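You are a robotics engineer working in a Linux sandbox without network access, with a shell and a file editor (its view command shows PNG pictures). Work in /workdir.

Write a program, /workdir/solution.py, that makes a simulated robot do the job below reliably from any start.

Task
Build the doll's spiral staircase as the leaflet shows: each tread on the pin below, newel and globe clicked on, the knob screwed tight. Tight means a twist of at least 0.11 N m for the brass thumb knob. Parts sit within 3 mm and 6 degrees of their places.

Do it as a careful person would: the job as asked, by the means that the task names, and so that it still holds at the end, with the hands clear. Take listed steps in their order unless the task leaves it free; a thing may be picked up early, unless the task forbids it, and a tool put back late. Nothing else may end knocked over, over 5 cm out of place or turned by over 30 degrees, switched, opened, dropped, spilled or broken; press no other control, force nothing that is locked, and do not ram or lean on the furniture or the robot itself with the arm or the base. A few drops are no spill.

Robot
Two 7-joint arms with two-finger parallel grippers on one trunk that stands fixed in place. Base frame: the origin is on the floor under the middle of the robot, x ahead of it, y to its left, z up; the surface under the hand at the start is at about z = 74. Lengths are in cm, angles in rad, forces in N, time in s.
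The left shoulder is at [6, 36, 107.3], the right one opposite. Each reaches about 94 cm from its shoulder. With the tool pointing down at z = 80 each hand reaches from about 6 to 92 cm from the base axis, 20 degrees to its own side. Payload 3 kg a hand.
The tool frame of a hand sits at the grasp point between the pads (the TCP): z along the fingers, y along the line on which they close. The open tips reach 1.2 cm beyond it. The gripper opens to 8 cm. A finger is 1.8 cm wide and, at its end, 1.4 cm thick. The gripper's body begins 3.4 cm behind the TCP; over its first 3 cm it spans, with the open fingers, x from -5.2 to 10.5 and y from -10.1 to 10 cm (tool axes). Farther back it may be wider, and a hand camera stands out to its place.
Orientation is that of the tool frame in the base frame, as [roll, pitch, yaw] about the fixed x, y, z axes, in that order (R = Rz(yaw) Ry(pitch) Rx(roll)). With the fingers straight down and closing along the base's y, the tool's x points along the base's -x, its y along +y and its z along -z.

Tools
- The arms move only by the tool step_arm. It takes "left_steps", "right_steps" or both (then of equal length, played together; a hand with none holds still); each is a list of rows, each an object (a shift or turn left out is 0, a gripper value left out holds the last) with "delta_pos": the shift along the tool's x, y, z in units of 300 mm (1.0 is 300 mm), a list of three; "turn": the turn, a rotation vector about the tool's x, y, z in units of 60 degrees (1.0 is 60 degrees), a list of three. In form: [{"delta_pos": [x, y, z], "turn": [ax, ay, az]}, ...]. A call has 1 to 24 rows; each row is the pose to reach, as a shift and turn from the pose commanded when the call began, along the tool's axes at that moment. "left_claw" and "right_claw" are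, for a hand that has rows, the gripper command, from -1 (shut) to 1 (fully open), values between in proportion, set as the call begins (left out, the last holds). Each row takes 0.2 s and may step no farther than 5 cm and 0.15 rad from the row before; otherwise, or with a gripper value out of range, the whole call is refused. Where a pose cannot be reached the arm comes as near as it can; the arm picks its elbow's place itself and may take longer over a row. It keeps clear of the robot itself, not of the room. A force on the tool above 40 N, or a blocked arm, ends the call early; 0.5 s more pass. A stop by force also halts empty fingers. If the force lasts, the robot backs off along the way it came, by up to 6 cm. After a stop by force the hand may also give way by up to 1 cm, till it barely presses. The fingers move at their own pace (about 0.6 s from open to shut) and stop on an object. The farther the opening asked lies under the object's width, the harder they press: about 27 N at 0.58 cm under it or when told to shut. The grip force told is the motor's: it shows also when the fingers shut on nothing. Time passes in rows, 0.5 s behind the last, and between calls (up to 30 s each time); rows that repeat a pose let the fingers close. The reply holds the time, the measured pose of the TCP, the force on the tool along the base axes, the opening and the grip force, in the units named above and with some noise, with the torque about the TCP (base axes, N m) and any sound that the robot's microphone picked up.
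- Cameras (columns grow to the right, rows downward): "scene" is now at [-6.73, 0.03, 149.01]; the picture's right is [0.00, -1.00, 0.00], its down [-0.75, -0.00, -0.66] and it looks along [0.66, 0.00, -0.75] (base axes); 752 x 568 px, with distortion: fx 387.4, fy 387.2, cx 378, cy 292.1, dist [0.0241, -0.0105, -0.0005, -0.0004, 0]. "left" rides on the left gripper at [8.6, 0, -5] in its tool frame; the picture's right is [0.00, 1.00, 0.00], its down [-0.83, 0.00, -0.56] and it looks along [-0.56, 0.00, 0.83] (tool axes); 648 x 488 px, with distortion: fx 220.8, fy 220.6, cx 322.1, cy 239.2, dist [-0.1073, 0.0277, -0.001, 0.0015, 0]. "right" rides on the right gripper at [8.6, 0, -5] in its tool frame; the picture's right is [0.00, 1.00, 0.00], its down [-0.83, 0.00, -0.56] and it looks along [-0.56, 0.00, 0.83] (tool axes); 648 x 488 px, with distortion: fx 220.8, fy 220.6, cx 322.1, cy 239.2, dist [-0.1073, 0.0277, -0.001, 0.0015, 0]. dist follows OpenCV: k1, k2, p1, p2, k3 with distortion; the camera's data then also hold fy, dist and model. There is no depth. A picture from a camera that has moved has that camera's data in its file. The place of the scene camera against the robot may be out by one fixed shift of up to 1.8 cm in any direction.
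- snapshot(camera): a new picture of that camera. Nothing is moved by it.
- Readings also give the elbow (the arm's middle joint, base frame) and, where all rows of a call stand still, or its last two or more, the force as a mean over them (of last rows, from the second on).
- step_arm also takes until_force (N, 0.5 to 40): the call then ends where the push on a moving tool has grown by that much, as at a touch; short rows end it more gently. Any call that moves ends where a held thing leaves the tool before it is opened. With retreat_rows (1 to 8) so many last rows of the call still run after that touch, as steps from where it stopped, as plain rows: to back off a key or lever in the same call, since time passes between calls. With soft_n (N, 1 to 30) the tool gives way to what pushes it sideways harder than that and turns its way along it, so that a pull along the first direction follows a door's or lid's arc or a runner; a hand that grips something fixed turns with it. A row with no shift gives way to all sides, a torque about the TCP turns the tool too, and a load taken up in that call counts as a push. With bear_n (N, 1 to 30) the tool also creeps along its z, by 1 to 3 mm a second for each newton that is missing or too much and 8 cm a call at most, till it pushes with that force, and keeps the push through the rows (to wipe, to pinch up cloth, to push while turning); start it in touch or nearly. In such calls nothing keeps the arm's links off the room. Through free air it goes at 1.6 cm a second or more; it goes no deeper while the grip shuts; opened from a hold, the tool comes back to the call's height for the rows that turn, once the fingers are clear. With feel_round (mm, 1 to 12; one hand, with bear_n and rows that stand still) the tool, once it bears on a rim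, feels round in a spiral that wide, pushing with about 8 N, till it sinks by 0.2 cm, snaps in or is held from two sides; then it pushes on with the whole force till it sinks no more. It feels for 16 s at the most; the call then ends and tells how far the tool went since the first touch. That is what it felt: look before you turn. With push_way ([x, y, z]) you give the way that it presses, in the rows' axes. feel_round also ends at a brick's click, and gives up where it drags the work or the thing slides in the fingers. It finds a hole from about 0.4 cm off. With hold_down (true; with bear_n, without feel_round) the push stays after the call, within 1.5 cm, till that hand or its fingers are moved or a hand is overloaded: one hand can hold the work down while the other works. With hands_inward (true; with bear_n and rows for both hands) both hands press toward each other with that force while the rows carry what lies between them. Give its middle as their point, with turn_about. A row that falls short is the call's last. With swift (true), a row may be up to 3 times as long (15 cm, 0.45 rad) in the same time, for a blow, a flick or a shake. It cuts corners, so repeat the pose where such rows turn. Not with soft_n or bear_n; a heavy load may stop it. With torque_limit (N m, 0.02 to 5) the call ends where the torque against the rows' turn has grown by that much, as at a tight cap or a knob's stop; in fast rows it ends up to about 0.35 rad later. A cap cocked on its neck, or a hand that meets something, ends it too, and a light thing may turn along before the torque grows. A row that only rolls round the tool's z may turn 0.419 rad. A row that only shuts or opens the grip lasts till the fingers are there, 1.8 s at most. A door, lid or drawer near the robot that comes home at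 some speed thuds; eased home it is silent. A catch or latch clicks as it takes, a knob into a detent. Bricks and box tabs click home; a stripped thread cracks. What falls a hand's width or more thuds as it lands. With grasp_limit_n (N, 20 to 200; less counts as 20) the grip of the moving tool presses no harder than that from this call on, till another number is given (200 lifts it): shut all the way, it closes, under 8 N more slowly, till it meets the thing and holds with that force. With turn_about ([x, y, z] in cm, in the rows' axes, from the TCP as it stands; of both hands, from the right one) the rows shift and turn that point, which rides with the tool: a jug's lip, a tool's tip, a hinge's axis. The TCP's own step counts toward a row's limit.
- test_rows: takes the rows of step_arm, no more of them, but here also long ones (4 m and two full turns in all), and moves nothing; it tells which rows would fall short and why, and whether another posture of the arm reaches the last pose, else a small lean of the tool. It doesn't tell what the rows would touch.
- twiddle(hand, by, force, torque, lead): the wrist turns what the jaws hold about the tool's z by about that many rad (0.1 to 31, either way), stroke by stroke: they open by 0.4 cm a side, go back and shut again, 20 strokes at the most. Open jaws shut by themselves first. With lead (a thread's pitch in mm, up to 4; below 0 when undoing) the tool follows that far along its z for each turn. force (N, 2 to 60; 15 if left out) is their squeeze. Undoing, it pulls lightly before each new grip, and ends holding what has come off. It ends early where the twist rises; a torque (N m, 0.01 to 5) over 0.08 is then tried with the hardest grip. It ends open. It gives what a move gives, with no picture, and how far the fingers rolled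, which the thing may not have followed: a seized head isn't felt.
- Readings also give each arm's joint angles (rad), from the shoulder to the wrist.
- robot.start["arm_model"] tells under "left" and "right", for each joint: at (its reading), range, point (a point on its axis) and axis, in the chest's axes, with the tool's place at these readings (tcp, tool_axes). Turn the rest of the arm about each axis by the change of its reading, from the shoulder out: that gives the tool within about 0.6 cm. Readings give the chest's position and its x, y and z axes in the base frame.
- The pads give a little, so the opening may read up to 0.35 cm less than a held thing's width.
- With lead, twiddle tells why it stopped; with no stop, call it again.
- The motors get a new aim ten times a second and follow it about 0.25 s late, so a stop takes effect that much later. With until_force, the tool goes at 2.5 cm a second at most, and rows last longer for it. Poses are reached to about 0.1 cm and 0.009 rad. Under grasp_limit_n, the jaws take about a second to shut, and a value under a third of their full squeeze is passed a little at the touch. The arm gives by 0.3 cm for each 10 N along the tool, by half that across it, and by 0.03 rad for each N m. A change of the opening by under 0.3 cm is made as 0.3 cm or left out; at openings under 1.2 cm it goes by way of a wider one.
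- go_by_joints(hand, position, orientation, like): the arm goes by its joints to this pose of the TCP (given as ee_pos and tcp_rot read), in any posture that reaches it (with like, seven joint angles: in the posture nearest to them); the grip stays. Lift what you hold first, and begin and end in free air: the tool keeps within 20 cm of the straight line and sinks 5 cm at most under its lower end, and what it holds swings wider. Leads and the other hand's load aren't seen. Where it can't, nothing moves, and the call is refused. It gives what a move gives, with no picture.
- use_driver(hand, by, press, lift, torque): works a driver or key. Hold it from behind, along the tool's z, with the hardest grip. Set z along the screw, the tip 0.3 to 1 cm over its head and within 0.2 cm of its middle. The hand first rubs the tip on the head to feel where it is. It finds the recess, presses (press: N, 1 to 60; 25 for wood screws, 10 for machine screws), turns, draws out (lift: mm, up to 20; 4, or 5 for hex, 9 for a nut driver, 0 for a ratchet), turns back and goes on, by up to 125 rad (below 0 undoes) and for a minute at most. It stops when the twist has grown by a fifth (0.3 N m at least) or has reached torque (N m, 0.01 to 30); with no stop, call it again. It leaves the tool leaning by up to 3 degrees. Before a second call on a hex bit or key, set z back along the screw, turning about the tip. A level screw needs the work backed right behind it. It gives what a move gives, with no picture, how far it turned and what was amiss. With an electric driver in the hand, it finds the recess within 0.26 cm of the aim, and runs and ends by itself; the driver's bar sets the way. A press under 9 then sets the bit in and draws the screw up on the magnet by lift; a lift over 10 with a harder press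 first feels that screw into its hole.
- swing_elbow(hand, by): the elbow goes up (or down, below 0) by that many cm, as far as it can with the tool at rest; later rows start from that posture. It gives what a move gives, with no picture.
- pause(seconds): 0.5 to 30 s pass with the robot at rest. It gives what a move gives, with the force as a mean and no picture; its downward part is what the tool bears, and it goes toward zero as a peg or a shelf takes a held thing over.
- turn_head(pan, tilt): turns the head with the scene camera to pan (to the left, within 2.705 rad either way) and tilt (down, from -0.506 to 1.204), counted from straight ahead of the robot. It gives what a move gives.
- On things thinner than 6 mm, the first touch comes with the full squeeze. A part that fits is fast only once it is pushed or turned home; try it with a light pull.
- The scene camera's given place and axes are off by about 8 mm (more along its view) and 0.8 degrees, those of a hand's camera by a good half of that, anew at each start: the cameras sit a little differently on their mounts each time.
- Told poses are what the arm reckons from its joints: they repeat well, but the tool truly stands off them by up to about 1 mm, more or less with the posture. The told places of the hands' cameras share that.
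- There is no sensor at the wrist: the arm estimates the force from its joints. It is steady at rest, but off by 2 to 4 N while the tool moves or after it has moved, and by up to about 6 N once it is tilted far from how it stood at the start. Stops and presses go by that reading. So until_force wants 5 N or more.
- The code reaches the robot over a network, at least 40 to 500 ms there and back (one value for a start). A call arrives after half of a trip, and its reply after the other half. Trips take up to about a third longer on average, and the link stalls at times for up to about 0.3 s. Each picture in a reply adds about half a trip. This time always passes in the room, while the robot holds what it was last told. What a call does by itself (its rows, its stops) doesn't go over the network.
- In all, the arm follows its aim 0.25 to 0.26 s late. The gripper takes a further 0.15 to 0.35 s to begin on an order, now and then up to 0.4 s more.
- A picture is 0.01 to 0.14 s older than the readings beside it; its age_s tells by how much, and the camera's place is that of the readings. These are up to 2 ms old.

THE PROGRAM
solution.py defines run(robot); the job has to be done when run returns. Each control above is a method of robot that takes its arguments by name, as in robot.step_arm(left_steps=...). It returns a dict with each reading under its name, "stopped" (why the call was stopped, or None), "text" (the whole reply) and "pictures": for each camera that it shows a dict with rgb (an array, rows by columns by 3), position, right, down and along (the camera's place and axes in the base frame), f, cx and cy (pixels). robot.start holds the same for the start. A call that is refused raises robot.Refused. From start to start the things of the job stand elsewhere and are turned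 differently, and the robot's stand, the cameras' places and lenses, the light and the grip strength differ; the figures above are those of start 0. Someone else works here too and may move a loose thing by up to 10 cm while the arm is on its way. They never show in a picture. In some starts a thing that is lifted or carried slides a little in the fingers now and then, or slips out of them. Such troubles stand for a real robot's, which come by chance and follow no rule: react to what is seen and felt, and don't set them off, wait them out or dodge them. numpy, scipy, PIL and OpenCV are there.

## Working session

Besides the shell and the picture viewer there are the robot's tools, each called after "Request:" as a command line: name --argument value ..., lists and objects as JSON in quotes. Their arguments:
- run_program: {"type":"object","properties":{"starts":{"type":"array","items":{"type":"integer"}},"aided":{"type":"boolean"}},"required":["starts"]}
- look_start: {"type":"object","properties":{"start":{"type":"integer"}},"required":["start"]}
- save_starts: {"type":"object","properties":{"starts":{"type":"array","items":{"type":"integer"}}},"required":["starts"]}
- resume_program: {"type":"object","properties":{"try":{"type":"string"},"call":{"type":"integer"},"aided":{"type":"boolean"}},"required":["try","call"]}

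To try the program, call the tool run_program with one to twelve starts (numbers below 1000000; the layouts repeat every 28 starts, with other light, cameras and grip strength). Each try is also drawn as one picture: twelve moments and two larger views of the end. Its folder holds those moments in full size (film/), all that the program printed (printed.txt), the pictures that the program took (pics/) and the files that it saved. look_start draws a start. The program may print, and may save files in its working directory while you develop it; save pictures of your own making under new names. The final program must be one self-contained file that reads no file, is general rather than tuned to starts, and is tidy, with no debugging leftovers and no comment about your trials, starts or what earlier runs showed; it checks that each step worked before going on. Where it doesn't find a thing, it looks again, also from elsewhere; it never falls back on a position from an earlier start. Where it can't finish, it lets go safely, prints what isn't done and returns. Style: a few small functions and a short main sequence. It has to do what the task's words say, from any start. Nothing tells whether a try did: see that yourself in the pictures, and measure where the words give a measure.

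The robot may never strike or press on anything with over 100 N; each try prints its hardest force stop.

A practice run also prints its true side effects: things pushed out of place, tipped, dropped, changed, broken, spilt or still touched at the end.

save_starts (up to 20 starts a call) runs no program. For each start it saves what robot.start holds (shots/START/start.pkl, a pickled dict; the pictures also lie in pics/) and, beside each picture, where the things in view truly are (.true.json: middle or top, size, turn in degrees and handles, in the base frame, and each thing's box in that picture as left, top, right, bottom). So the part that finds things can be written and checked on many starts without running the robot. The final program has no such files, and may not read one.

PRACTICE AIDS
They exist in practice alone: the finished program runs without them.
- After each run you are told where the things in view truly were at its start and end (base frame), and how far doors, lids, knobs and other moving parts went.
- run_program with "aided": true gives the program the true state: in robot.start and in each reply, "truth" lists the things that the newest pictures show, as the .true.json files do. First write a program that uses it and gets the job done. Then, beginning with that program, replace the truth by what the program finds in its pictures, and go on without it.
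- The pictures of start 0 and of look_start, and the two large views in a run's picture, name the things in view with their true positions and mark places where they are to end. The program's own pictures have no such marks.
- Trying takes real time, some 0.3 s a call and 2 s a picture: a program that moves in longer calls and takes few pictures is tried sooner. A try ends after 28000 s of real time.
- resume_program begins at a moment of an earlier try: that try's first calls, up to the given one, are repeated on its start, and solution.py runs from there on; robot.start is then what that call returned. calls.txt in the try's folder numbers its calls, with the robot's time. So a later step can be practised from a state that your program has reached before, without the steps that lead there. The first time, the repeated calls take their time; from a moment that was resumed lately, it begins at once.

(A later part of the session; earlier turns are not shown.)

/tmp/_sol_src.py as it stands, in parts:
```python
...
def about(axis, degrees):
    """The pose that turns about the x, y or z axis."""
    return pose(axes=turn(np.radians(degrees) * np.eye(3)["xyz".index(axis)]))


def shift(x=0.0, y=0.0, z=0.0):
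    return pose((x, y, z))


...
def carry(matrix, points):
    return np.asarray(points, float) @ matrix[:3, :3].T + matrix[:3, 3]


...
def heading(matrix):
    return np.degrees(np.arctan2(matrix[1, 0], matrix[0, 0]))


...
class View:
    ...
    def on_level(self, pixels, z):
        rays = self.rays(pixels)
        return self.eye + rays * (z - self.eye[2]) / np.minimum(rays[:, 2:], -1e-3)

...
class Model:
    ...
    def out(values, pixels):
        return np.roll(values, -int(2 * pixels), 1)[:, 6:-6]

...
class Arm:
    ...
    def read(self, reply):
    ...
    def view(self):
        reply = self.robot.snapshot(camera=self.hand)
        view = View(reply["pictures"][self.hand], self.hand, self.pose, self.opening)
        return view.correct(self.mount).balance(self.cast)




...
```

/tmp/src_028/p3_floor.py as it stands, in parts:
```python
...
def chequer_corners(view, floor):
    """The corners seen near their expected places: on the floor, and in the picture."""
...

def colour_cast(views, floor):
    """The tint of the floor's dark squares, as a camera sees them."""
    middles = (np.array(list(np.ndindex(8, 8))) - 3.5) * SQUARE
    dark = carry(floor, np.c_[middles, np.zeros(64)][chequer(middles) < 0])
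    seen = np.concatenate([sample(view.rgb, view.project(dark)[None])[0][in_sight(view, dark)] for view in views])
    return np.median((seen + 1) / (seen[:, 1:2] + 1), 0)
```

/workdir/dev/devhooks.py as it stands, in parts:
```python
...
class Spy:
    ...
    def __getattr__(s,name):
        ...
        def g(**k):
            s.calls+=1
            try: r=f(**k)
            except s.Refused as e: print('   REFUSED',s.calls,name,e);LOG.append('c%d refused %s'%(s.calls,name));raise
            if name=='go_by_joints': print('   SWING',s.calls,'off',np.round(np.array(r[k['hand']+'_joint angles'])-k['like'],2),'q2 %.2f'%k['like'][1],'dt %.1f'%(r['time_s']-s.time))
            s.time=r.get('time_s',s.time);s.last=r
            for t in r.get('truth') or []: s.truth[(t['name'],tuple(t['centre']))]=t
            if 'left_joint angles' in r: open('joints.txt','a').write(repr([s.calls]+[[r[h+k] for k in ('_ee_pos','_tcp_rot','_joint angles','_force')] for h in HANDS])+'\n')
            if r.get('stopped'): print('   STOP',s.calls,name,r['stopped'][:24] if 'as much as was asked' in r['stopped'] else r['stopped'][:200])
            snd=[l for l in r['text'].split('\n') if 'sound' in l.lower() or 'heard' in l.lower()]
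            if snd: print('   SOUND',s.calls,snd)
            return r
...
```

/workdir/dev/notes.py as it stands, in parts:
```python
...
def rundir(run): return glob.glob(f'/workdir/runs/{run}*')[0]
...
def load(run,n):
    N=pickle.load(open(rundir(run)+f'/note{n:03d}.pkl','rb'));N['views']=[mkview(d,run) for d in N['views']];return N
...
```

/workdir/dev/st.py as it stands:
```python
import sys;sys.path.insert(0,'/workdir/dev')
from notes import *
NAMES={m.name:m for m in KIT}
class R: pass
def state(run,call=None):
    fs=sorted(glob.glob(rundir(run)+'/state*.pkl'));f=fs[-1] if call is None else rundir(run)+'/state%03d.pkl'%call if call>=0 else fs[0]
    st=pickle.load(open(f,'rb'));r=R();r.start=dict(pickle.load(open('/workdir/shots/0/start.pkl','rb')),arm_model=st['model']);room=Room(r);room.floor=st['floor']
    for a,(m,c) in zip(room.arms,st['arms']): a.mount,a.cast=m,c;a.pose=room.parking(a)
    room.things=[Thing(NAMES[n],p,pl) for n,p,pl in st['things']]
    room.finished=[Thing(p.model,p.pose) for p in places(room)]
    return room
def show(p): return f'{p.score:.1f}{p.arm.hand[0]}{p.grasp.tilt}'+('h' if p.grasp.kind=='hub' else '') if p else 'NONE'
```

```bash
cd /workdir; grep -B3 -A1 "REFUSED 43[79]\|REFUSED 51[05]" runs/031_start63/printed.txt | cut -c1-260; grep -E '^\[(43[4-9]|44[0-9]|45[0-2]|50[89]|51[0-6]),' runs/031_start63/joints.txt | python -c "
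import sys
for l in sys.stdin:
    c,L,R=eval(l);print(c,'L',L[0],L[2],'R',R[0],R[1],R[2])
"; grep -B6 "TROUBLE c221" runs/031_start63/printed.txt | cut -c1-200;  grep -E '^\[(219|22[0-1]),' runs/031_start63/joints.txt | python -c "
import sys
for l in sys.stdin:
    c,L,R=eval(l);print(c,'R',R[0],R[1],R[2])
"
```

```text
   SWING 429 off [ 0.  0. -0.  0. -0.  0.  0.] q2 0.92 dt 1.3
[65] c431 refit tread at [86.   35.64 75.02] [  0.3  -0.2 150.3] d [ 0.01 -0.01 -0.  ] [ 0.1 -0.1 -0. ] q 0.56
   SWING 436 off [ 0.    0.01 -0.01 -0.01  0.01  0.01 -0.  ] q2 0.69 dt 2.4
   REFUSED 437 go_by_joints it found no way there; nothing moved
   REFUSED 439 go_by_joints it found no way there; nothing moved
   REFUSED 441 go_by_joints it found no way there; nothing moved
--
[78] c502 refit tread at [ 68.69 -13.23  75.  ] [   0.3    0.1 -105.1] d [0.02 0.05 0.03] [ 0.3  0.1 -0.2] q 0.53
[79] c504 refit tread at [ 68.69 -13.27  74.98] [   0.2    0.1 -105. ] d [ 0.   -0.04 -0.02] [-0.1 -0.   0.1] q 0.49
   SWING 509 off [ 0.01  0.01 -0.03 -0.02  0.02  0.01 -0.01] q2 1.04 dt 3.3
   REFUSED 510 go_by_joints it found no way there; nothing moved
   REFUSED 511 go_by_joints it found no way there; nothing moved
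   REFUSED 512 go_by_joints it found no way there; nothing moved
   REFUSED 513 go_by_joints it found no way there; nothing moved
   REFUSED 515 go_by_joints it found no way there; nothing moved
   TROUBLE c515 no clear way for the right arm
434 L [79.13, 36.5, 84.85] [0.298, 0.956, -0.155, 1.318, -0.923, 1.178, -0.986] R [68.06, -43.97, 107.99] [-3.141, 0.002, -3.141] [-0.281, 0.23, 0.168, 1.747, -0.042, 1.164, -0.101]
435 L [79.15, 36.49, 107.82] [0.318, 0.644, -0.155, 1.292, -0.883, 1.391, -1.258] R [68.06, -43.96, 107.99] [-3.141, 0.002, -3.14] [-0.279, 0.23, 0.168, 1.747, -0.042, 1.164, -0.101]
436 L [80.62, 22.01, 107.77] [0.255, 0.695, 0.01, 1.066, -0.328, 1.339, -0.291] R [68.07, -43.97, 107.98] [-3.141, 0.002, -3.141] [-0.281, 0.23, 0.168, 1.747, -0.042, 1.164, -0.101]
438 L [80.57, 21.93, 111.96] [0.262, 0.707, 0.009, 0.941, -0.323, 1.443, -0.325] R [68.06, -43.96, 107.99] [-3.141, 0.002, -3.141] [-0.279, 0.23, 0.168, 1.747, -0.042, 1.164, -0.101]
440 L [80.45, 21.86, 115.91] [0.271, 0.766, 0.005, 0.74, -0.318, 1.581, -0.365] R [68.07, -43.97, 107.99] [-3.141, 0.002, -3.141] [-0.279, 0.23, 0.168, 1.747, -0.042, 1.164, -0.101]
449 L [76.15, 17.97, 108.5] [0.066, 0.641, 0.059, 1.161, 0.532, 1.456, 0.908] R [68.06, -44.0, 108.0] [-3.141, 0.002, -3.141] [-0.281, 0.23, 0.168, 1.747, -0.042, 1.166, -0.101]
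450 L [83.59, 8.27, 103.94] [0.169, 0.716, 0.113, 1.316, 1.052, 0.766, 1.517] R [68.04, -44.02, 108.01] [-3.141, 0.002, -3.141] [-0.281, 0.23, 0.168, 1.747, -0.042, 1.166, -0.101]
452 L [77.14, 13.84, 103.9] [0.075, 0.471, 0.141, 1.686, 1.171, 0.761, 1.328] R [68.05, -43.99, 108.0] [-3.141, 0.002, -3.14] [-0.279, 0.23, 0.168, 1.747, -0.042, 1.166, -0.101]
508 L [68.05, 48.03, 107.95] [-0.115, 0.251, -0.084, 1.717, 0.023, 1.175, -0.209] R [69.56, -20.12, 107.83] [3.136, -0.525, -3.009] [0.162, 0.993, 0.211, 0.476, -0.093, 2.201, 0.159]
509 L [68.06, 48.01, 107.95] [-0.115, 0.251, -0.084, 1.717, 0.023, 1.175, -0.209] R [77.23, -9.17, 107.83] [-3.124, -0.176, -1.649] [0.374, 1.049, 0.138, 0.403, -0.284, 1.761, -1.091]
514 L [68.04, 48.01, 107.96] [-0.115, 0.251, -0.084, 1.717, 0.023, 1.175, -0.209] R [71.82, -14.61, 123.71] [-3.124, -0.176, -1.649] [0.323, 0.778, 0.159, 0.459, -0.297, 1.969, -1.161]
516 L [68.16, 48.0, 107.96] [-0.115, 0.253, -0.084, 1.712, 0.023, 1.176, -0.209] R [71.82, -14.61, 123.71] [-3.124, -0.176, -1.649] [0.323, 0.778, 0.159, 0.459, -0.297, 1.969, -1.161]
[25] c204 hold tread d [-0.17 -0.07  0.04] [ 0.1 -0.3  0.8] q 0.62 w [0.88, -0.07, 22.29, -0.2, -0.0, 179.6] g 0.35
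[26] c207 hold tread d [ 0.12  0.17 -0.03] [-0.7 -0.2 -1.4] q 0.56 w [0.87, -0.04, 20.6, 0.1, -1.5, -179.8] g 0.35
[27] c212 hold tread d [ 0.22  0.08 -0.14] [ 0.6 -0.7 -1.2] q 0.45 w [0.82, -0.09, 0.15, -0.4, -0.7, -178.8] g 0.35
[28] c218 refit tread at [76.38  1.89 76.4 ] [ -0.   -0.2 179.8] d [ 0.08 -0.04 -0.04] [-0.  -0.2 -0.2] q 0.49
STATE call 219 time 445.6
PLAN c219 tread z1.6 right rail 55 score 1.92 from [ 63.7 -37.2  75. ] lean 0 (4s)
   TROUBLE c221 the right arm fell short on its way (out of reach)
219 R [71.03, -2.68, 89.83] [-3.053, -0.986, 1.841] [0.101, 0.902, 0.241, 1.312, 0.85, 1.241, 1.098]
220 R [71.03, -2.69, 89.83] [-3.053, -0.986, 1.841] [0.101, 0.902, 0.241, 1.312, 0.85, 1.241, 1.098]
221 R [66.58, -17.59, 89.05] [-3.119, -0.983, 2.773] [0.056, 1.332, 0.274, 0.476, 0.265, 2.192, 0.658]
```

```bash
cd /workdir; for r in 031_start51 031_start63 031_start40 028_start31 028_start33 028_start38; do echo $r $(grep "look_at_guide rod" runs/$r/printed.txt | sed 's/.* d \[\(.*\)\] \[.* q/\1|/' | awk -F'|' '{split($1,a," "); printf "(%s,%s)%s", a[1],a[2],$2"  "}'); done; python dev/notes.py 031_start51 -s -w 132 179 181
```

```text
031_start51 (-0.28,-0.2) 0.81 (-0.33,-0.08) 0.76 (-0.36,-0.13) 0.67 (-0.33,-0.17) 0.72 (-0.31,-0.18) 0.69 (-0.27,-0.17) 0.69 (-0.3,-0.01) 0.74 (-0.32,-0.01) 0.73 (-0.34,-0.06) 0.67 (-0.33,-0.11) 0.79 (0.,-0.04) 0.39 (-0.,-0.) 0.09 (-0.04,0.04) 0.22 (-0.25,-0.11) 0.32 (-0.23,-0.18) 0.11
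031_start63 (0.01,-0.09) 0.85 (-0.11,0.) 0.76 (-0.11,-0.03) 0.75 (-0.1,-0.03) 0.71 (-0.04,-0.04) 0.67 (-0.01,-0.11) 0.69 (-0.05,0.08) 0.62 (-0.12,0.12) 0.75 (-0.12,0.05) 0.75 (-0.09,0.) 0.73 (-0.05,0.) 0.76 (-0.01,-0.05) 0.63 (-0.08,0.06) 0.32 (-0.04,0.03) 0.15
031_start40 (-0.36,-0.15) 0.84 (-0.4,-0.04) 0.81 (-0.41,-0.02) 0.69 (-0.38,-0.05) 0.72 (-0.32,-0.16) 0.68 (-0.28,-0.13) 0.65 (-0.21,0.09) 0.63 (-0.35,0.06) 0.71 (-0.34,-0.02) 0.48 (-0.39,-0.01) 0.71
028_start31 (-0.05,-0.03) 0.84 (0.01,0.03) 0.76 (-0.16,0.07) 0.69 (-0.22,0.05) 0.71 (-0.14,-0.05) 0.73 (-0.1,0.16) 0.69 (-0.13,0.17) 0.72 (-0.13,0.14) 0.68 (-0.02,0.08) 0.64 (-0.18,0.1) 0.77 (-0.05,-0.05) 0.58 (-0.01,-0.01) 0.56 (-0.01,0.07) 0.42 (-0.,0.07) 0.19
028_start33 (0.01,-0.07) 0.82 (-0.17,-0.06) 0.80 (-0.19,-0.12) 0.73 (-0.15,-0.15) 0.70 (-0.1,-0.11) 0.68 (-0.,-0.13) 0.67 (-0.11,0.03) 0.70 (-0.11,-0.01) 0.71 (-0.12,-0.03) 0.69 (-0.07,0.01) 0.65 (-0.01,0.02) 0.50 (-0.03,0.03) 0.41 (-0.05,0.04) 0.35 (0.05,-0.08) 0.16
028_start38 (-0.14,-0.08) 0.84 (-0.27,0.04) 0.76 (-0.14,0.03) 0.71 (-0.12,-0.03) 0.69 (-0.09,-0.02) 0.69 (-0.15,-0.12) 0.71 (-0.09,0.11) 0.72 (-0.21,0.07) 0.68 (-0.25,0.02) 0.65 (-0.23,0.05) 0.74 (-0.07,-0.01) 0.64 (-0.03,0.04) 0.15 (-0.01,-0.16) 0.36 (-0.07,-0.01) 0.16
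```

View /tmp/a.png

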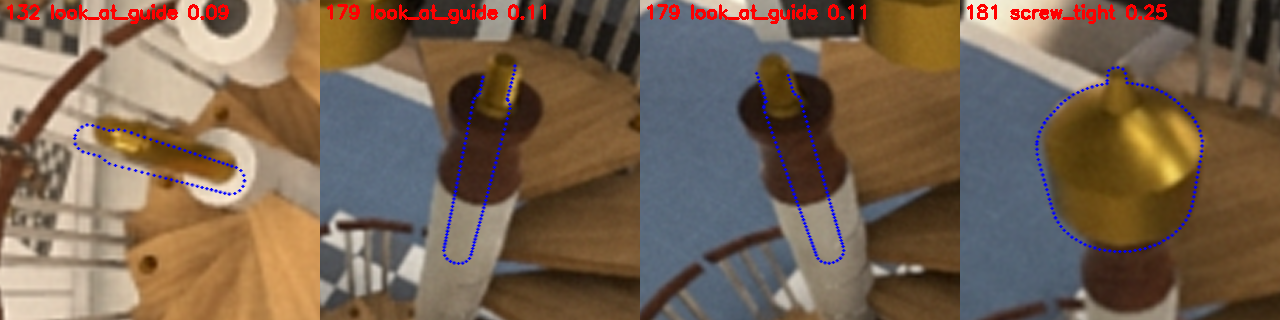

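```bash
cd /workdir; for r in 031_start63 031_start51 028_start31 028_start33 028_start38; do echo "== $r"; sed -n '/PLAN.* collar z19.2 [lr]/,$p' runs/$r/printed.txt | grep -E "hold (collar|knob)|FELT|STOP|PLAN|TROUBLE" | grep -v "STOPOVER" | sed 's/d \[.*\] q/q/; s/the commanded.*//; s/the .* tool went since the first touch//; s/step_arm stopped//' | cut -c1-110 | grep -v rolled; done; for r in 028_start31 028_start33 028_start38 028_start35; do echo "== $r";  awk '/PLAN.* globe z/{f=1} /PLAN.* tread/{if(f)exit} f' runs/$r/printed.txt | grep -E "hold|FELT|STOP|SOUND|TROUBLE" | sed 's/d \[.*\] q/q/; s/the commanded.*//; s/the .* tool went since the first touch//; s/step_arm stopped//' | cut -c1-110|head -12; done
```

```text
== 031_start63
PLAN c692 collar z19.2 left waist 15 score 1.19 from [64.7 34.6 75. ] lean 0 (2s)
[114] c711 hold collar q 0.51 w [2.34, 2.69, 23.07, 0.1, -0.2, -29.9] g 1.72
   STOP 716  in row 2 (left hand): it sank and bears again, or is held from two sides; 
   FELT 716 [': [-0.08, 0.01, 0.0]'] [76.08  2.12 97.44] 1.72
[116] c717 hold collar q 0.31 w [0.7, 0.04, 19.14, -0.2, -0.2, -29.9] g 1.72
PLAN c723 knob z22.0 left waist 0 score 1.53 from [58.5 19.3 75. ] lean 0 (0s)
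[120] c745 hold knob q 0.56 w [-0.73, -2.49, 23.21, -0.3, 0.0, 150.2] g 2.46
   STOP 748  in row 6 (left h
   STOP 749  in row 2 (left hand): it sank and bears again, or is held from two sides; 
   FELT 749 [': [0.01, 0.0, 0.0]'] [76.29  2.01 99.83] 2.46
[122] c750 hold knob q 0.59 w [0.8, 0.01, 22.09, -0.1, 0.1, 150.3] g 2.46
   STOP 752  in row 8 (left h
   STOP 767 twiddle the twist at the wrist rose to the torque asked for
== 031_start51
PLAN c693 collar z19.2 left waist 0 score 2.05 from [35.2 -1.9 75. ] lean 0 (1s)
[168] c712 hold collar q 0.51 w [0.02, 2.88, 23.02, -0.2, 0.1, 14.9] g 1.66
   STOP 717  in row 2 (left hand): it sank and bears again, or is held from two sides; 
   FELT 717 [': [0.15, 0.1, 0.01]'] [56.1   1.93 97.58] 1.68
[170] c718 hold collar q 0.25 w [0.75, -0.02, 19.42, -0.2, -0.2, 14.5] g 1.68
[174] c736 hold knob q 0.24 w [0.06, 23.93, 0.62, 0.0, 0.0, -165.4] g 2.35
   STOP 737  in row 15 (left 
PLAN c742 knob z22.0 left waist 0 score 2.40 from [55.4 25.9 75.1] lean 0 (0s)
[178] c757 hold knob q 0.44 w [-0.69, 2.59, 23.17, -0.1, 0.1, 29.9] g 2.42
   STOP 760  in row 6 (left h
   STOP 761  in row 2 (left hand): it sank and bears again, or is held from two sides; 
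   FELT 761 [': [-0.24, -0.15, -0.29]'] [55.97  1.85 99.9 ] 2.42
[180] c762 hold knob q 0.58 w [0.59, -0.11, 22.13, 0.1, -0.1, 29.8] g 2.42
   STOP 764  in row 6 (left h
   STOP 779 twiddle the twist at the wrist rose to the torque asked for
   TROUBLE c782 the knob is not screwed down tight
   STOP 788 twiddle the twist at the wrist rose to the torque asked for
   TROUBLE c791 the knob is not screwed down tight
   STOP 797 twiddle the twist at the wrist rose to the torque asked for
   TROUBLE c800 the knob is not screwed down tight
   TROUBLE c802 the knob could not be screwed tight
== 028_start31
PLAN c826 collar z19.2 right waist 0 score 2.00 from [34.7  2.9 75. ] lean 0 (0s)
[139] c844 hold collar q 0.66 w [2.95, -2.14, 23.03, -0.0, -0.2, -134.9] g 1.73
   STOP 849  in row 2 (right hand): it sank and bears again, or is held from two sides; 
   FELT 849 [': [0.03, 0.07, -0.01]'] [56.18  7.06 97.49] 1.73
[141] c850 hold collar q 0.40 w [0.81, 0.11, 19.15, -0.3, -0.6, -135.0] g 1.73
PLAN c856 knob z22.0 right waist 0 score 2.19 from [42.9 15.6 75. ] lean 0 (0s)
[145] c869 hold knob q 0.57 w [2.22, -2.52, 23.11, -0.1, 0.1, -150.1] g 2.38
   STOP 872  in row 7 (right 
   STOP 873  in row 2 (right hand): it sank and bears again, or is held from two sides; 
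   FELT 873 [': [0.01, -0.01, 0.0]'] [ 56.22   7.08 100.41] 2.38
[147] c874 hold knob q 0.53 w [0.81, 0.1, 22.07, 0.1, -0.1, -150.0] g 2.38
   STOP 876  in row 6 (right 
   STOP 891 twiddle the twist at the wrist rose to the torque asked for
== 028_start33
PLAN c578 collar z19.2 right waist 0 score 1.94 from [49.1  1.4 75. ] lean 0 (1s)
[112] c594 hold collar q 0.55 w [2.34, 2.63, 23.06, 0.0, -0.0, -29.7] g 1.64
   STOP 599  in row 2 (right hand): it sank and bears again, or is held from two sides; 
   FELT 599 [': [0.0, -0.11, 0.01]'] [71.15 -3.06 97.52] 1.64
[114] c600 hold collar q 0.31 w [0.8, -0.11, 19.25, 0.7, -0.4, -30.1] g 1.64
PLAN c606 knob z22.0 right waist 0 score 2.19 from [47.6 -9.2 74.1] lean 0 (0s)
[118] c622 hold knob q 0.55 w [2.27, -2.56, 23.11, 0.1, 0.0, -150.1] g 2.45
   STOP 625  in row 6 (right 
   STOP 626  in row 2 (right hand): it sank and bears again, or is held from two sides; 
   FELT 626 [': [0.0, 0.01, -0.02]'] [71.28 -3.03 99.88] 2.45
[120] c627 hold knob q 0.60 w [0.89, -0.1, 22.14, 0.3, -0.4, -149.6] g 2.45
   STOP 629  in row 6 (right 
   STOP 645 twiddle the twist at the wrist rose to the torque asked for
== 028_start38
PLAN c641 collar z19.2 right waist 75 score 0.05 from [36.3  0.  75. ] lean 90 (8s)
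[132] c659 hold collar q 0.23 w [-1.76, -1.44, 23.03, -0.0, 0.2, 120.0] g 1.6
   STOP 662  in row 13 (right
   STOP 663  in row 2 (right hand): it sank and bears again, or is held from two sides; 
   FELT 663 [': [-0.1, 0.05, -1.66]'] [61.62  1.28 97.27] 1.6
[134] c664 hold collar q 0.46 w [0.76, -0.19, 19.46, -8.5, -5.3, 120.9] g 1.6
PLAN c670 knob z22.0 left waist 0 score 2.41 from [45.2  2.1 75.1] lean 0 (0s)
[138] c687 hold knob q 0.59 w [-2.17, -0.05, 23.06, -0.0, 0.1, 89.7] g 2.43
   STOP 690  in row 6 (left h
   STOP 691  in row 2 (left hand): it sank and bears again, or is held from two sides; 
   FELT 691 [': [0.02, 0.01, -0.02]'] [61.29  2.12 99.89] 2.43
[140] c692 hold knob q 0.64 w [0.76, 0.06, 22.18, -0.1, 0.1, 89.5] g 2.43
   STOP 694  in row 6 (left h
   STOP 709 twiddle the twist at the wrist rose to the torque asked for
== 028_start31
[16] c121 hold globe q 0.50 w [-8.54, 5.43, 7.89, -0.0, -0.0, 15.0] g 1.54
   STOP 124  in row 10 (right
   STOP 125  in row 2 (right hand): it sank and bears again, or is held from two sides; 
   SOUND 125 ['heard: snap']
   FELT 125 [': [0.08, 0.13, -0.16]'] [47.87  9.75 84.06] 1.52
[18] c126 hold globe q 0.45 w [-7.53, 2.73, 6.35, 0.1, -0.1, 14.7] g 1.52
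== 028_start33
[14] c122 hold globe q 0.56 w [-6.97, -0.36, 7.82, -0.2, -0.2, -165.0] g 1.55
   STOP 125  in row 9 (right 
   FELT 126 [': [-0.1, -0.1, -0.08]'] [62.73 -0.43 84.2 ] 1.52
[16] c127 hold globe q 0.43 w [-7.69, 2.49, 6.38, 0.1, -0.1, -165.0] g 1.52
   STOP 128  in row 2 (right hand): it sank and bears again, or is held from two sides; 
   SOUND 128 ['heard: snap']
   FELT 128 [': [0.05, 0.08, -0.11]'] [62.77 -0.36 84.1 ] 1.52
[17] c129 hold globe q 0.46 w [-7.66, 2.54, 6.27, -0.4, 0.3, -165.4] g 1.52
== 028_start38
   TROUBLE c112 the globe is not where it should be
PLAN c161 globe z6.3 STOPOVER knob right waist 0 score 1.47 from [38.3 32.8 74.6] lean 37 (4s)
[16] c179 hold knob q 0.45 w [-15.45, -0.05, 0.59, -0.1, -0.0, -149.9] g 2.36
   STOP 180  in row 14 (right
[20] c202 hold globe q 0.60 w [-8.5, -0.36, 7.78, -0.1, -0.1, 165.0] g 1.55
   FELT 206 [': [-0.07, -0.06, -0.03]'] [52.76  4.57 84.16] 1.55
[22] c207 hold globe q 0.44 w [-7.75, 2.54, 6.4, -0.1, -0.2, 165.3] g 1.55
   FELT 208 [': [-0.07, -0.04, 0.0]'] [52.72  4.52 84.16] 1.55
[23] c209 hold globe q 0.44 w [-7.79, 2.49, 6.41, -0.0, -0.5, 165.5] g 1.55
[24] c211 hold globe q 0.49 w [-8.04, 2.3, 7.22, -0.0, -0.3, 165.5] g 1.55
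   STOP 213  in row 11 (left 
   STOP 214  in row 2 (left hand): it sank and bears again, or is held from two sides; 
== 028_start35
[14] c115 hold globe q 0.61 w [-10.6, 1.84, 7.76, 0.2, 0.1, 105.0] g 1.56
   STOP 118  in row 11 (left 
   STOP 119  in row 2 (left hand): it sank and bears again, or is held from two sides; 
   SOUND 119 ['heard: snap']
   FELT 119 [': [-0.1, 0.05, -0.11]'] [67.61  4.58 84.07] 1.53
[16] c120 hold globe q 0.48 w [-7.75, 2.57, 6.26, -0.8, -1.3, 105.3] g 1.53
```

```bash
cd /workdir; cp -r src /tmp/src_031; python - <<'E'
import re
def sub(f,a,b,n=1):
    s=open(f).read();assert s.count(a)>=1,(f,a);open(f,'w').write(s.replace(a,b,n))
sub('src/p3_floor.py','''def colour_cast(''','''def floor_near(views, floor):
    """The floor's pose as calibrated views show it near a guess; None if too few of its corners show."""
    seen = [(view, *chequer_corners(view, floor)) for view in views]
    seen = [(corners, view.on_level(pixels, floor[2, 3])) for view, corners, pixels in seen if len(corners) >= 6]
    if sum(len(corners) for corners, _ in seen) < 16:
        return None
    corners, spots = map(np.concatenate, zip(*seen))

    def slid(x):
        return floor @ shift(*x[:2]) @ about("z", x[2])

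    return slid(least_squares(lambda x: (carry(slid(x), corners) - spots).ravel(), np.zeros(3),
                              loss="soft_l1", f_scale=0.05).x)


def colour_cast(''')
E
python dev/build.py devhooks.py main.py; cat dev/build.py; head -12 dev/data.py
cat > /tmp/q.py <<'E'
import sys;sys.path.insert(0,'/workdir/dev')
from st import *
import re
for run in sys.argv[1:]:
    room=state(run,-1);out=[]
    for l in open(rundir(run)+'/printed.txt'):
        m=re.match(r'\[(\d+)\] c\d+ look_at_guide (\w+)',l)
        if m:
            N=load(run,int(m[1]));f=floor_near(N['views'],room.floor)
            n=[len(chequer_corners(v,room.floor)[0]) for v in N['views']]
            d=(N['at']-N['guess'])[:2,3]
            out.append(f"{m[2][:3]}{n}"+(' none' if f is None else " %.2f %.2f %.1f"%(*(f-room.floor)[:2,3],heading(f)-heading(room.floor)))+' g %.2f %.2f'%tuple(d))
    print(run,' | '.join(out))
E
python /tmp/q.py 031_start63 031_start51 031_start59 031_start48 028_start38
```

```text
import glob,sys
def source(*extra):
    s=''.join(open(f).read() for f in sorted(glob.glob('/workdir/src/p*.py')))
    for e in extra: s+='\n\n'+open(e if e.startswith('/') else '/workdir/dev/'+e).read()
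    return s
if __name__=='__main__':
    s=source(*sys.argv[1:]).rstrip()+'\n';compile(s,'solution','exec')
    open('/workdir/solution.py','w').write(s)
from sol import *
import os
def survey(path):
    cache=path+'/cal.pkl'
    out,oj=pickle.load(open(path+'/survey.pkl','rb'))
    views=[View(o['pic'],o['hand'],o['tool']).balance(np.ones(3)) for o in out]
    if os.path.exists(cache): floor,m=pickle.load(open(cache,'rb'))
    else:
        floor,m=calibrate(views,74);pickle.dump((floor,m),open(cache,'wb'))
    T={}
    for v,o in zip(views,out):
        v.correct(m[v.hand]);v.name=o['name']Traceback (most recent call last):
  File "/tmp/q.py", line 9, in <module>
    N=load(run,int(m[1]));f=floor_near(N['views'],room.floor)
  File "/workdir/dev/notes.py", line 15, in load
    N=pickle.load(open(rundir(run)+f'/note{n:03d}.pkl','rb'));N['views']=[mkview(d,run) for d in N['views']];return N
                                                                          ~~~~~~^^^^^^^
  File "/workdir/dev/notes.py", line 13, in mkview
    v.rgb=np.float32(d['rgb'] if 'rgb' in d else cv2.imread(picmap(run)[d['key']])[...,::-1]);return v.balance(d['cast'])
                                                            ~~~~~~~~~~~^^^^^^^^^^
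KeyError: 481
```

```bash
cd /workdir; for r in 031_start63 031_start51 031_start59 031_start48 028_start38; do echo $r $(ls runs/$r/pics/*.png | wc -l) $(grep -c snapshot runs/$r/calls.txt); done; ls runs/031_start63/pics/*.png | sed 's/.*\///' | sort -n | tail -5;  grep snapshot runs/031_start63/calls.txt | tail -3; grep -n "^48[0-3] \|^47[6-9] " runs/031_start63/calls.txt; grep -c . runs/031_start63/calls.txt; grep -n -i "refus" runs/031_start63/calls.txt | head -3
```

```text
031_start63 222 219
031_start51 241 238
031_start59 208 205
031_start48 220 217
028_start38 210 207
803_left.png
809_left.png
814_left.png
816_left.png
830_left.png
740 1536.4 s snapshot
742 1539.3 s snapshot
755 1704.1 s snapshot
476:476 1021.7 s step_arm
477:477 1022.8 s step_arm
478:478 1025.9 s step_arm
479:479 1026.1 s snapshot
480:480 1028.3 s step_arm
481:481 1029.6 s step_arm
482:482 1031.7 s step_arm
483:483 1031.9 s snapshot
759
```

```bash
cd /workdir; sed -i "s/except s.Refused as e: print(/except s.Refused as e: s.calls-=1;print(/; s/print('\\\\n'\*3+'.'\*1500);//" dev/devhooks.py dev/main.py; grep -n "SUMMARY\|except s.Refused" dev/devhooks.py dev/main.py | cut -c1-160; python /tmp/q.py 031_start51 031_start59 031_start48 028_start38 028_start33
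```

```text
dev/devhooks.py:35:            except s.Refused as e: s.calls-=1;print('   REFUSED',s.calls,name,e);LOG.append('c%d refused %s'%(s.calls,name));raise
dev/main.py:21:    print('SUMMARY t',SPY[0].time,'calls',SPY[0].calls,'|',' | '.join(LOG))
031_start51 rin[27, 28] 0.10 -0.03 0.0 g 0.06 0.02 | pin[25, 27] 0.07 0.00 -0.0 g 0.04 0.01 | new[31, 31] -0.00 -0.01 0.1 g -0.03 0.01 | rod[14, 23] -0.27 -0.18 1.2 g -0.28 -0.20 | rod[24, 12] -0.31 -0.10 1.2 g -0.33 -0.08 | rod[23, 16] -0.25 -0.09 1.1 g -0.36 -0.13 | rod[22, 8] -0.26 -0.10 1.2 g -0.33 -0.17 | rod[19, 15] -0.27 -0.14 1.1 g -0.31 -0.18 | rod[12, 8] -0.29 -0.16 1.2 g -0.27 -0.17 | rod[6, 3] none g -0.30 -0.01 | rod[2, 6] none g -0.32 -0.01 | rod[4, 6] none g -0.34 -0.06 | rod[8, 12] -0.26 -0.11 0.9 g -0.33 -0.11 | rod[11] none g 0.00 -0.04 | rod[9] none g -0.00 -0.00 | rod[10] none g -0.04 0.04 | rod[5, 4] none g -0.25 -0.11 | rod[7, 10] -0.20 -0.09 1.0 g -0.23 -0.18
031_start59 rin[24] 0.08 -0.06 0.0 g 0.01 -0.01 | pin[23, 28] 0.08 -0.05 0.0 g 0.01 -0.01 | new[35, 32] 0.01 -0.00 -0.1 g 0.02 0.02 | new[35, 31] -0.22 -0.30 1.7 g -0.00 -0.25 | new[39, 41] -0.29 -0.31 1.8 g -0.17 -0.28 | new[34, 31] -0.23 -0.34 1.8 g -0.00 -0.33 | new[35, 31] -0.22 -0.37 1.8 g 0.07 -0.27 | new[41, 38] -0.34 -0.29 1.9 g 0.26 0.04 | new[39, 38] -0.24 -0.49 2.2 g 0.08 -0.16
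031_start48 rin[34] -0.08 0.03 0.0 g -0.09 0.03 | rin[34] 0.44 0.22 -1.3 g 0.00 0.00 | rin[35] 0.45 0.15 -1.2 g -0.00 -0.00 | rin[35] 0.67 0.23 -1.6 g 0.00 -0.00
028_start38 rin[19] 0.03 0.08 0.1 g -0.02 0.05 | pin[31] 0.03 0.05 0.0 g 0.00 0.00 | new[31, 30] 0.00 0.01 0.0 g 0.03 0.01 | rod[9, 22] -0.08 -0.06 0.1 g -0.14 -0.08 | rod[26, 14] -0.17 0.10 0.1 g -0.27 0.04 | rod[24, 17] 0.00 0.07 0.3 g -0.14 0.03 | rod[23, 11] -0.05 0.08 0.3 g -0.12 -0.03 | rod[18, 9] -0.06 0.08 0.3 g -0.09 -0.02 | rod[16, 12] -0.14 -0.09 0.1 g -0.15 -0.12 | rod[5, 4] none g -0.09 0.11 | rod[5, 6] none g -0.21 0.07 | rod[2, 6] none g -0.25 0.02 | rod[10, 13] -0.19 0.07 -0.0 g -0.23 0.05 | rod[14] none g -0.07 -0.01 | rod[5] none g -0.03 0.04 | rod[0, 1] none g -0.01 -0.16 | rod[8, 10] -0.03 0.02 0.2 g -0.07 -0.01
028_start33 rin[22, 25] -0.06 0.01 0.1 g -0.10 0.01 | pin[25, 26] -0.02 0.01 0.0 g -0.04 0.03 | new[36, 30] 0.09 -0.04 0.1 g 0.09 -0.02 | rod[13, 21] 0.09 0.07 0.4 g 0.01 -0.07 | rod[25, 14] -0.08 -0.04 0.3 g -0.17 -0.06 | rod[25, 15] -0.17 -0.12 0.3 g -0.19 -0.12 | rod[23, 11] -0.14 -0.14 0.3 g -0.15 -0.15 | rod[16, 8] 0.01 -0.06 0.4 g -0.10 -0.11 | rod[15, 9] 0.02 -0.01 0.4 g -0.00 -0.13 | rod[5, 8] none g -0.11 0.03 | rod[5, 4] none g -0.11 -0.01 | rod[2, 6] none g -0.12 -0.03 | rod[14, 15] -0.01 0.09 0.5 g -0.07 0.01 | rod[12] none g -0.01 0.02 | rod[11] none g -0.03 0.03 | rod[5, 5] none g -0.05 0.04 | rod[11, 5] none g 0.05 -0.08
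```

```bash
cd /workdir; sed -n '/PLAN c444/,/PLAN c577/p' runs/031_start42/printed.txt | grep -v SWING | cut -c1-200 | sed 's/tre\[[^]]*\]//g'; python dev/notes.py 031_start42 -s -w 45:52;  python - <<'E'
import json
for s in range(28):
    d=json.load(open(f'/workdir/shots/{s}/pics/000_scene.true.json'))['things']
    print(s,[(t['name'].split()[-1][:4],t['size'][2],t['centre'][2]) for t in d if 'tread' not in t['name'] and t['centre'][2] not in (78.7,75.9,77.4,76.2,78.4)],end='; ')
E
```

```text
PLAN c444 globe z6.3 STOPOVER knob right waist 30 score 1.60 from [53.  12.4 74.7] lean 42 (3s)
[45] c452 refit knob at [52.9  12.42 74.79] [ 48.7   4.  -98. ] d [-0.11  0.05  0.09] [6.8 2.5 1.8] q 0.43
[46] c454 refit knob at [52.87 12.39 74.69] [ 45.1   5.1 -97. ] d [-0.03 -0.03 -0.1 ] [-3.5  0.5  1. ] q 0.41
[47] c459 hold knob d [-0.12  0.06  0.21] [-0. -0. -0.] q 0.29 w [-15.48, 5.97, 0.33, 0.0, -0.2, -14.9] g 2.43
   STOP 460 step_arm stopped in row 12 (right
[48] c465 refit knob at [59.82  2.89 74.96] [ -0.   0. -15.] d [-0.11 -0.08  0.  ] [-0.  0. -0.] q 0.08
   TROUBLE c465 the knob is not where it should be
the knob is not where it should be; looking again
STOCK c510 lacks [] col[69.4, 24.0, 76.0] kno[58.6, 3.3, 76.5]L60      tre[58.1, -13.8, 78.7
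PLAN c510 globe z6.3 STOPOVER knob left waist 45 score 1.50 from [57.5  3.  75.9] lean 60 (10s)
[49] c519 refit knob at [57.54  3.03 75.87] [-15.8  57.1  -4.2] d [0.02 0.03 0.02] [-1.5 -1.3  0.3] q 0.55
[50] c521 refit knob at [57.58  3.04 75.9 ] [-15.7  53.9  -0.3] d [0.04 0.01 0.03] [ 1.7 -2.8  1.3] q 0.65
[51] c529 hold knob d [-0.04  0.01  0.04] [-0.  0. -0.] q 0.59 w [-15.54, 11.95, 0.52, 0.0, 0.0, 44.7] g 2.27
   STOP 530 step_arm stopped in row 9 (left h
[52] c535 refit knob at [60.08  8.99 74.96] [ 0. -0. 45.] d [ 0.15  0.03 -0.  ] [ 0. -0. -0.] q 0.02
   TROUBLE c535 the knob is not where it should be
the knob is not where it should be; looking again
STOCK c577 lacks [] col[69.4, 24.0, 76.0]   kno[58.5, 7.8, 76.5]L55    
PLAN c577 globe z6.3 right waist 0 score 2.03 from [61.2 -4.  74.9] lean 0 (2s)
0 []; 1 [('knob', 2.6, 75.3)]; 2 []; 3 [('topi', 5.1, 76.5)]; 4 [('knob', 2.6, 75.3)]; 5 [('topi', 5.1, 75.2), ('knob', 2.6, 75.3)]; 6 [('knob', 2.6, 75.3)]; 7 []; 8 [('coll', 2.0, 75.0), ('topi', 5.1, 76.5)]; 9 [('knob', 2.6, 75.3)]; 10 [('coll', 2.0, 74.8), ('knob', 2.6, 75.5)]; 11 [('coll', 2.0, 75.0)]; 12 [('land', 7.6, 78.5)]; 13 [('topi', 5.1, 76.5)]; 14 [('knob', 2.6, 75.6)]; 15 [('land', 7.6, 78.5)]; 16 [('topi', 5.1, 76.5)]; 17 [('land', 7.6, 78.3), ('coll', 2.0, 74.8)]; 18 [('topi', 5.1, 76.5)]; 19 []; 20 []; 21 [('knob', 2.6, 75.5)]; 22 []; 23 []; 24 [('knob', 2.6, 75.6)]; 25 [('topi', 5.1, 76.5)]; 26 [('topi', 5.1, 76.5)]; 27 []; 
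```

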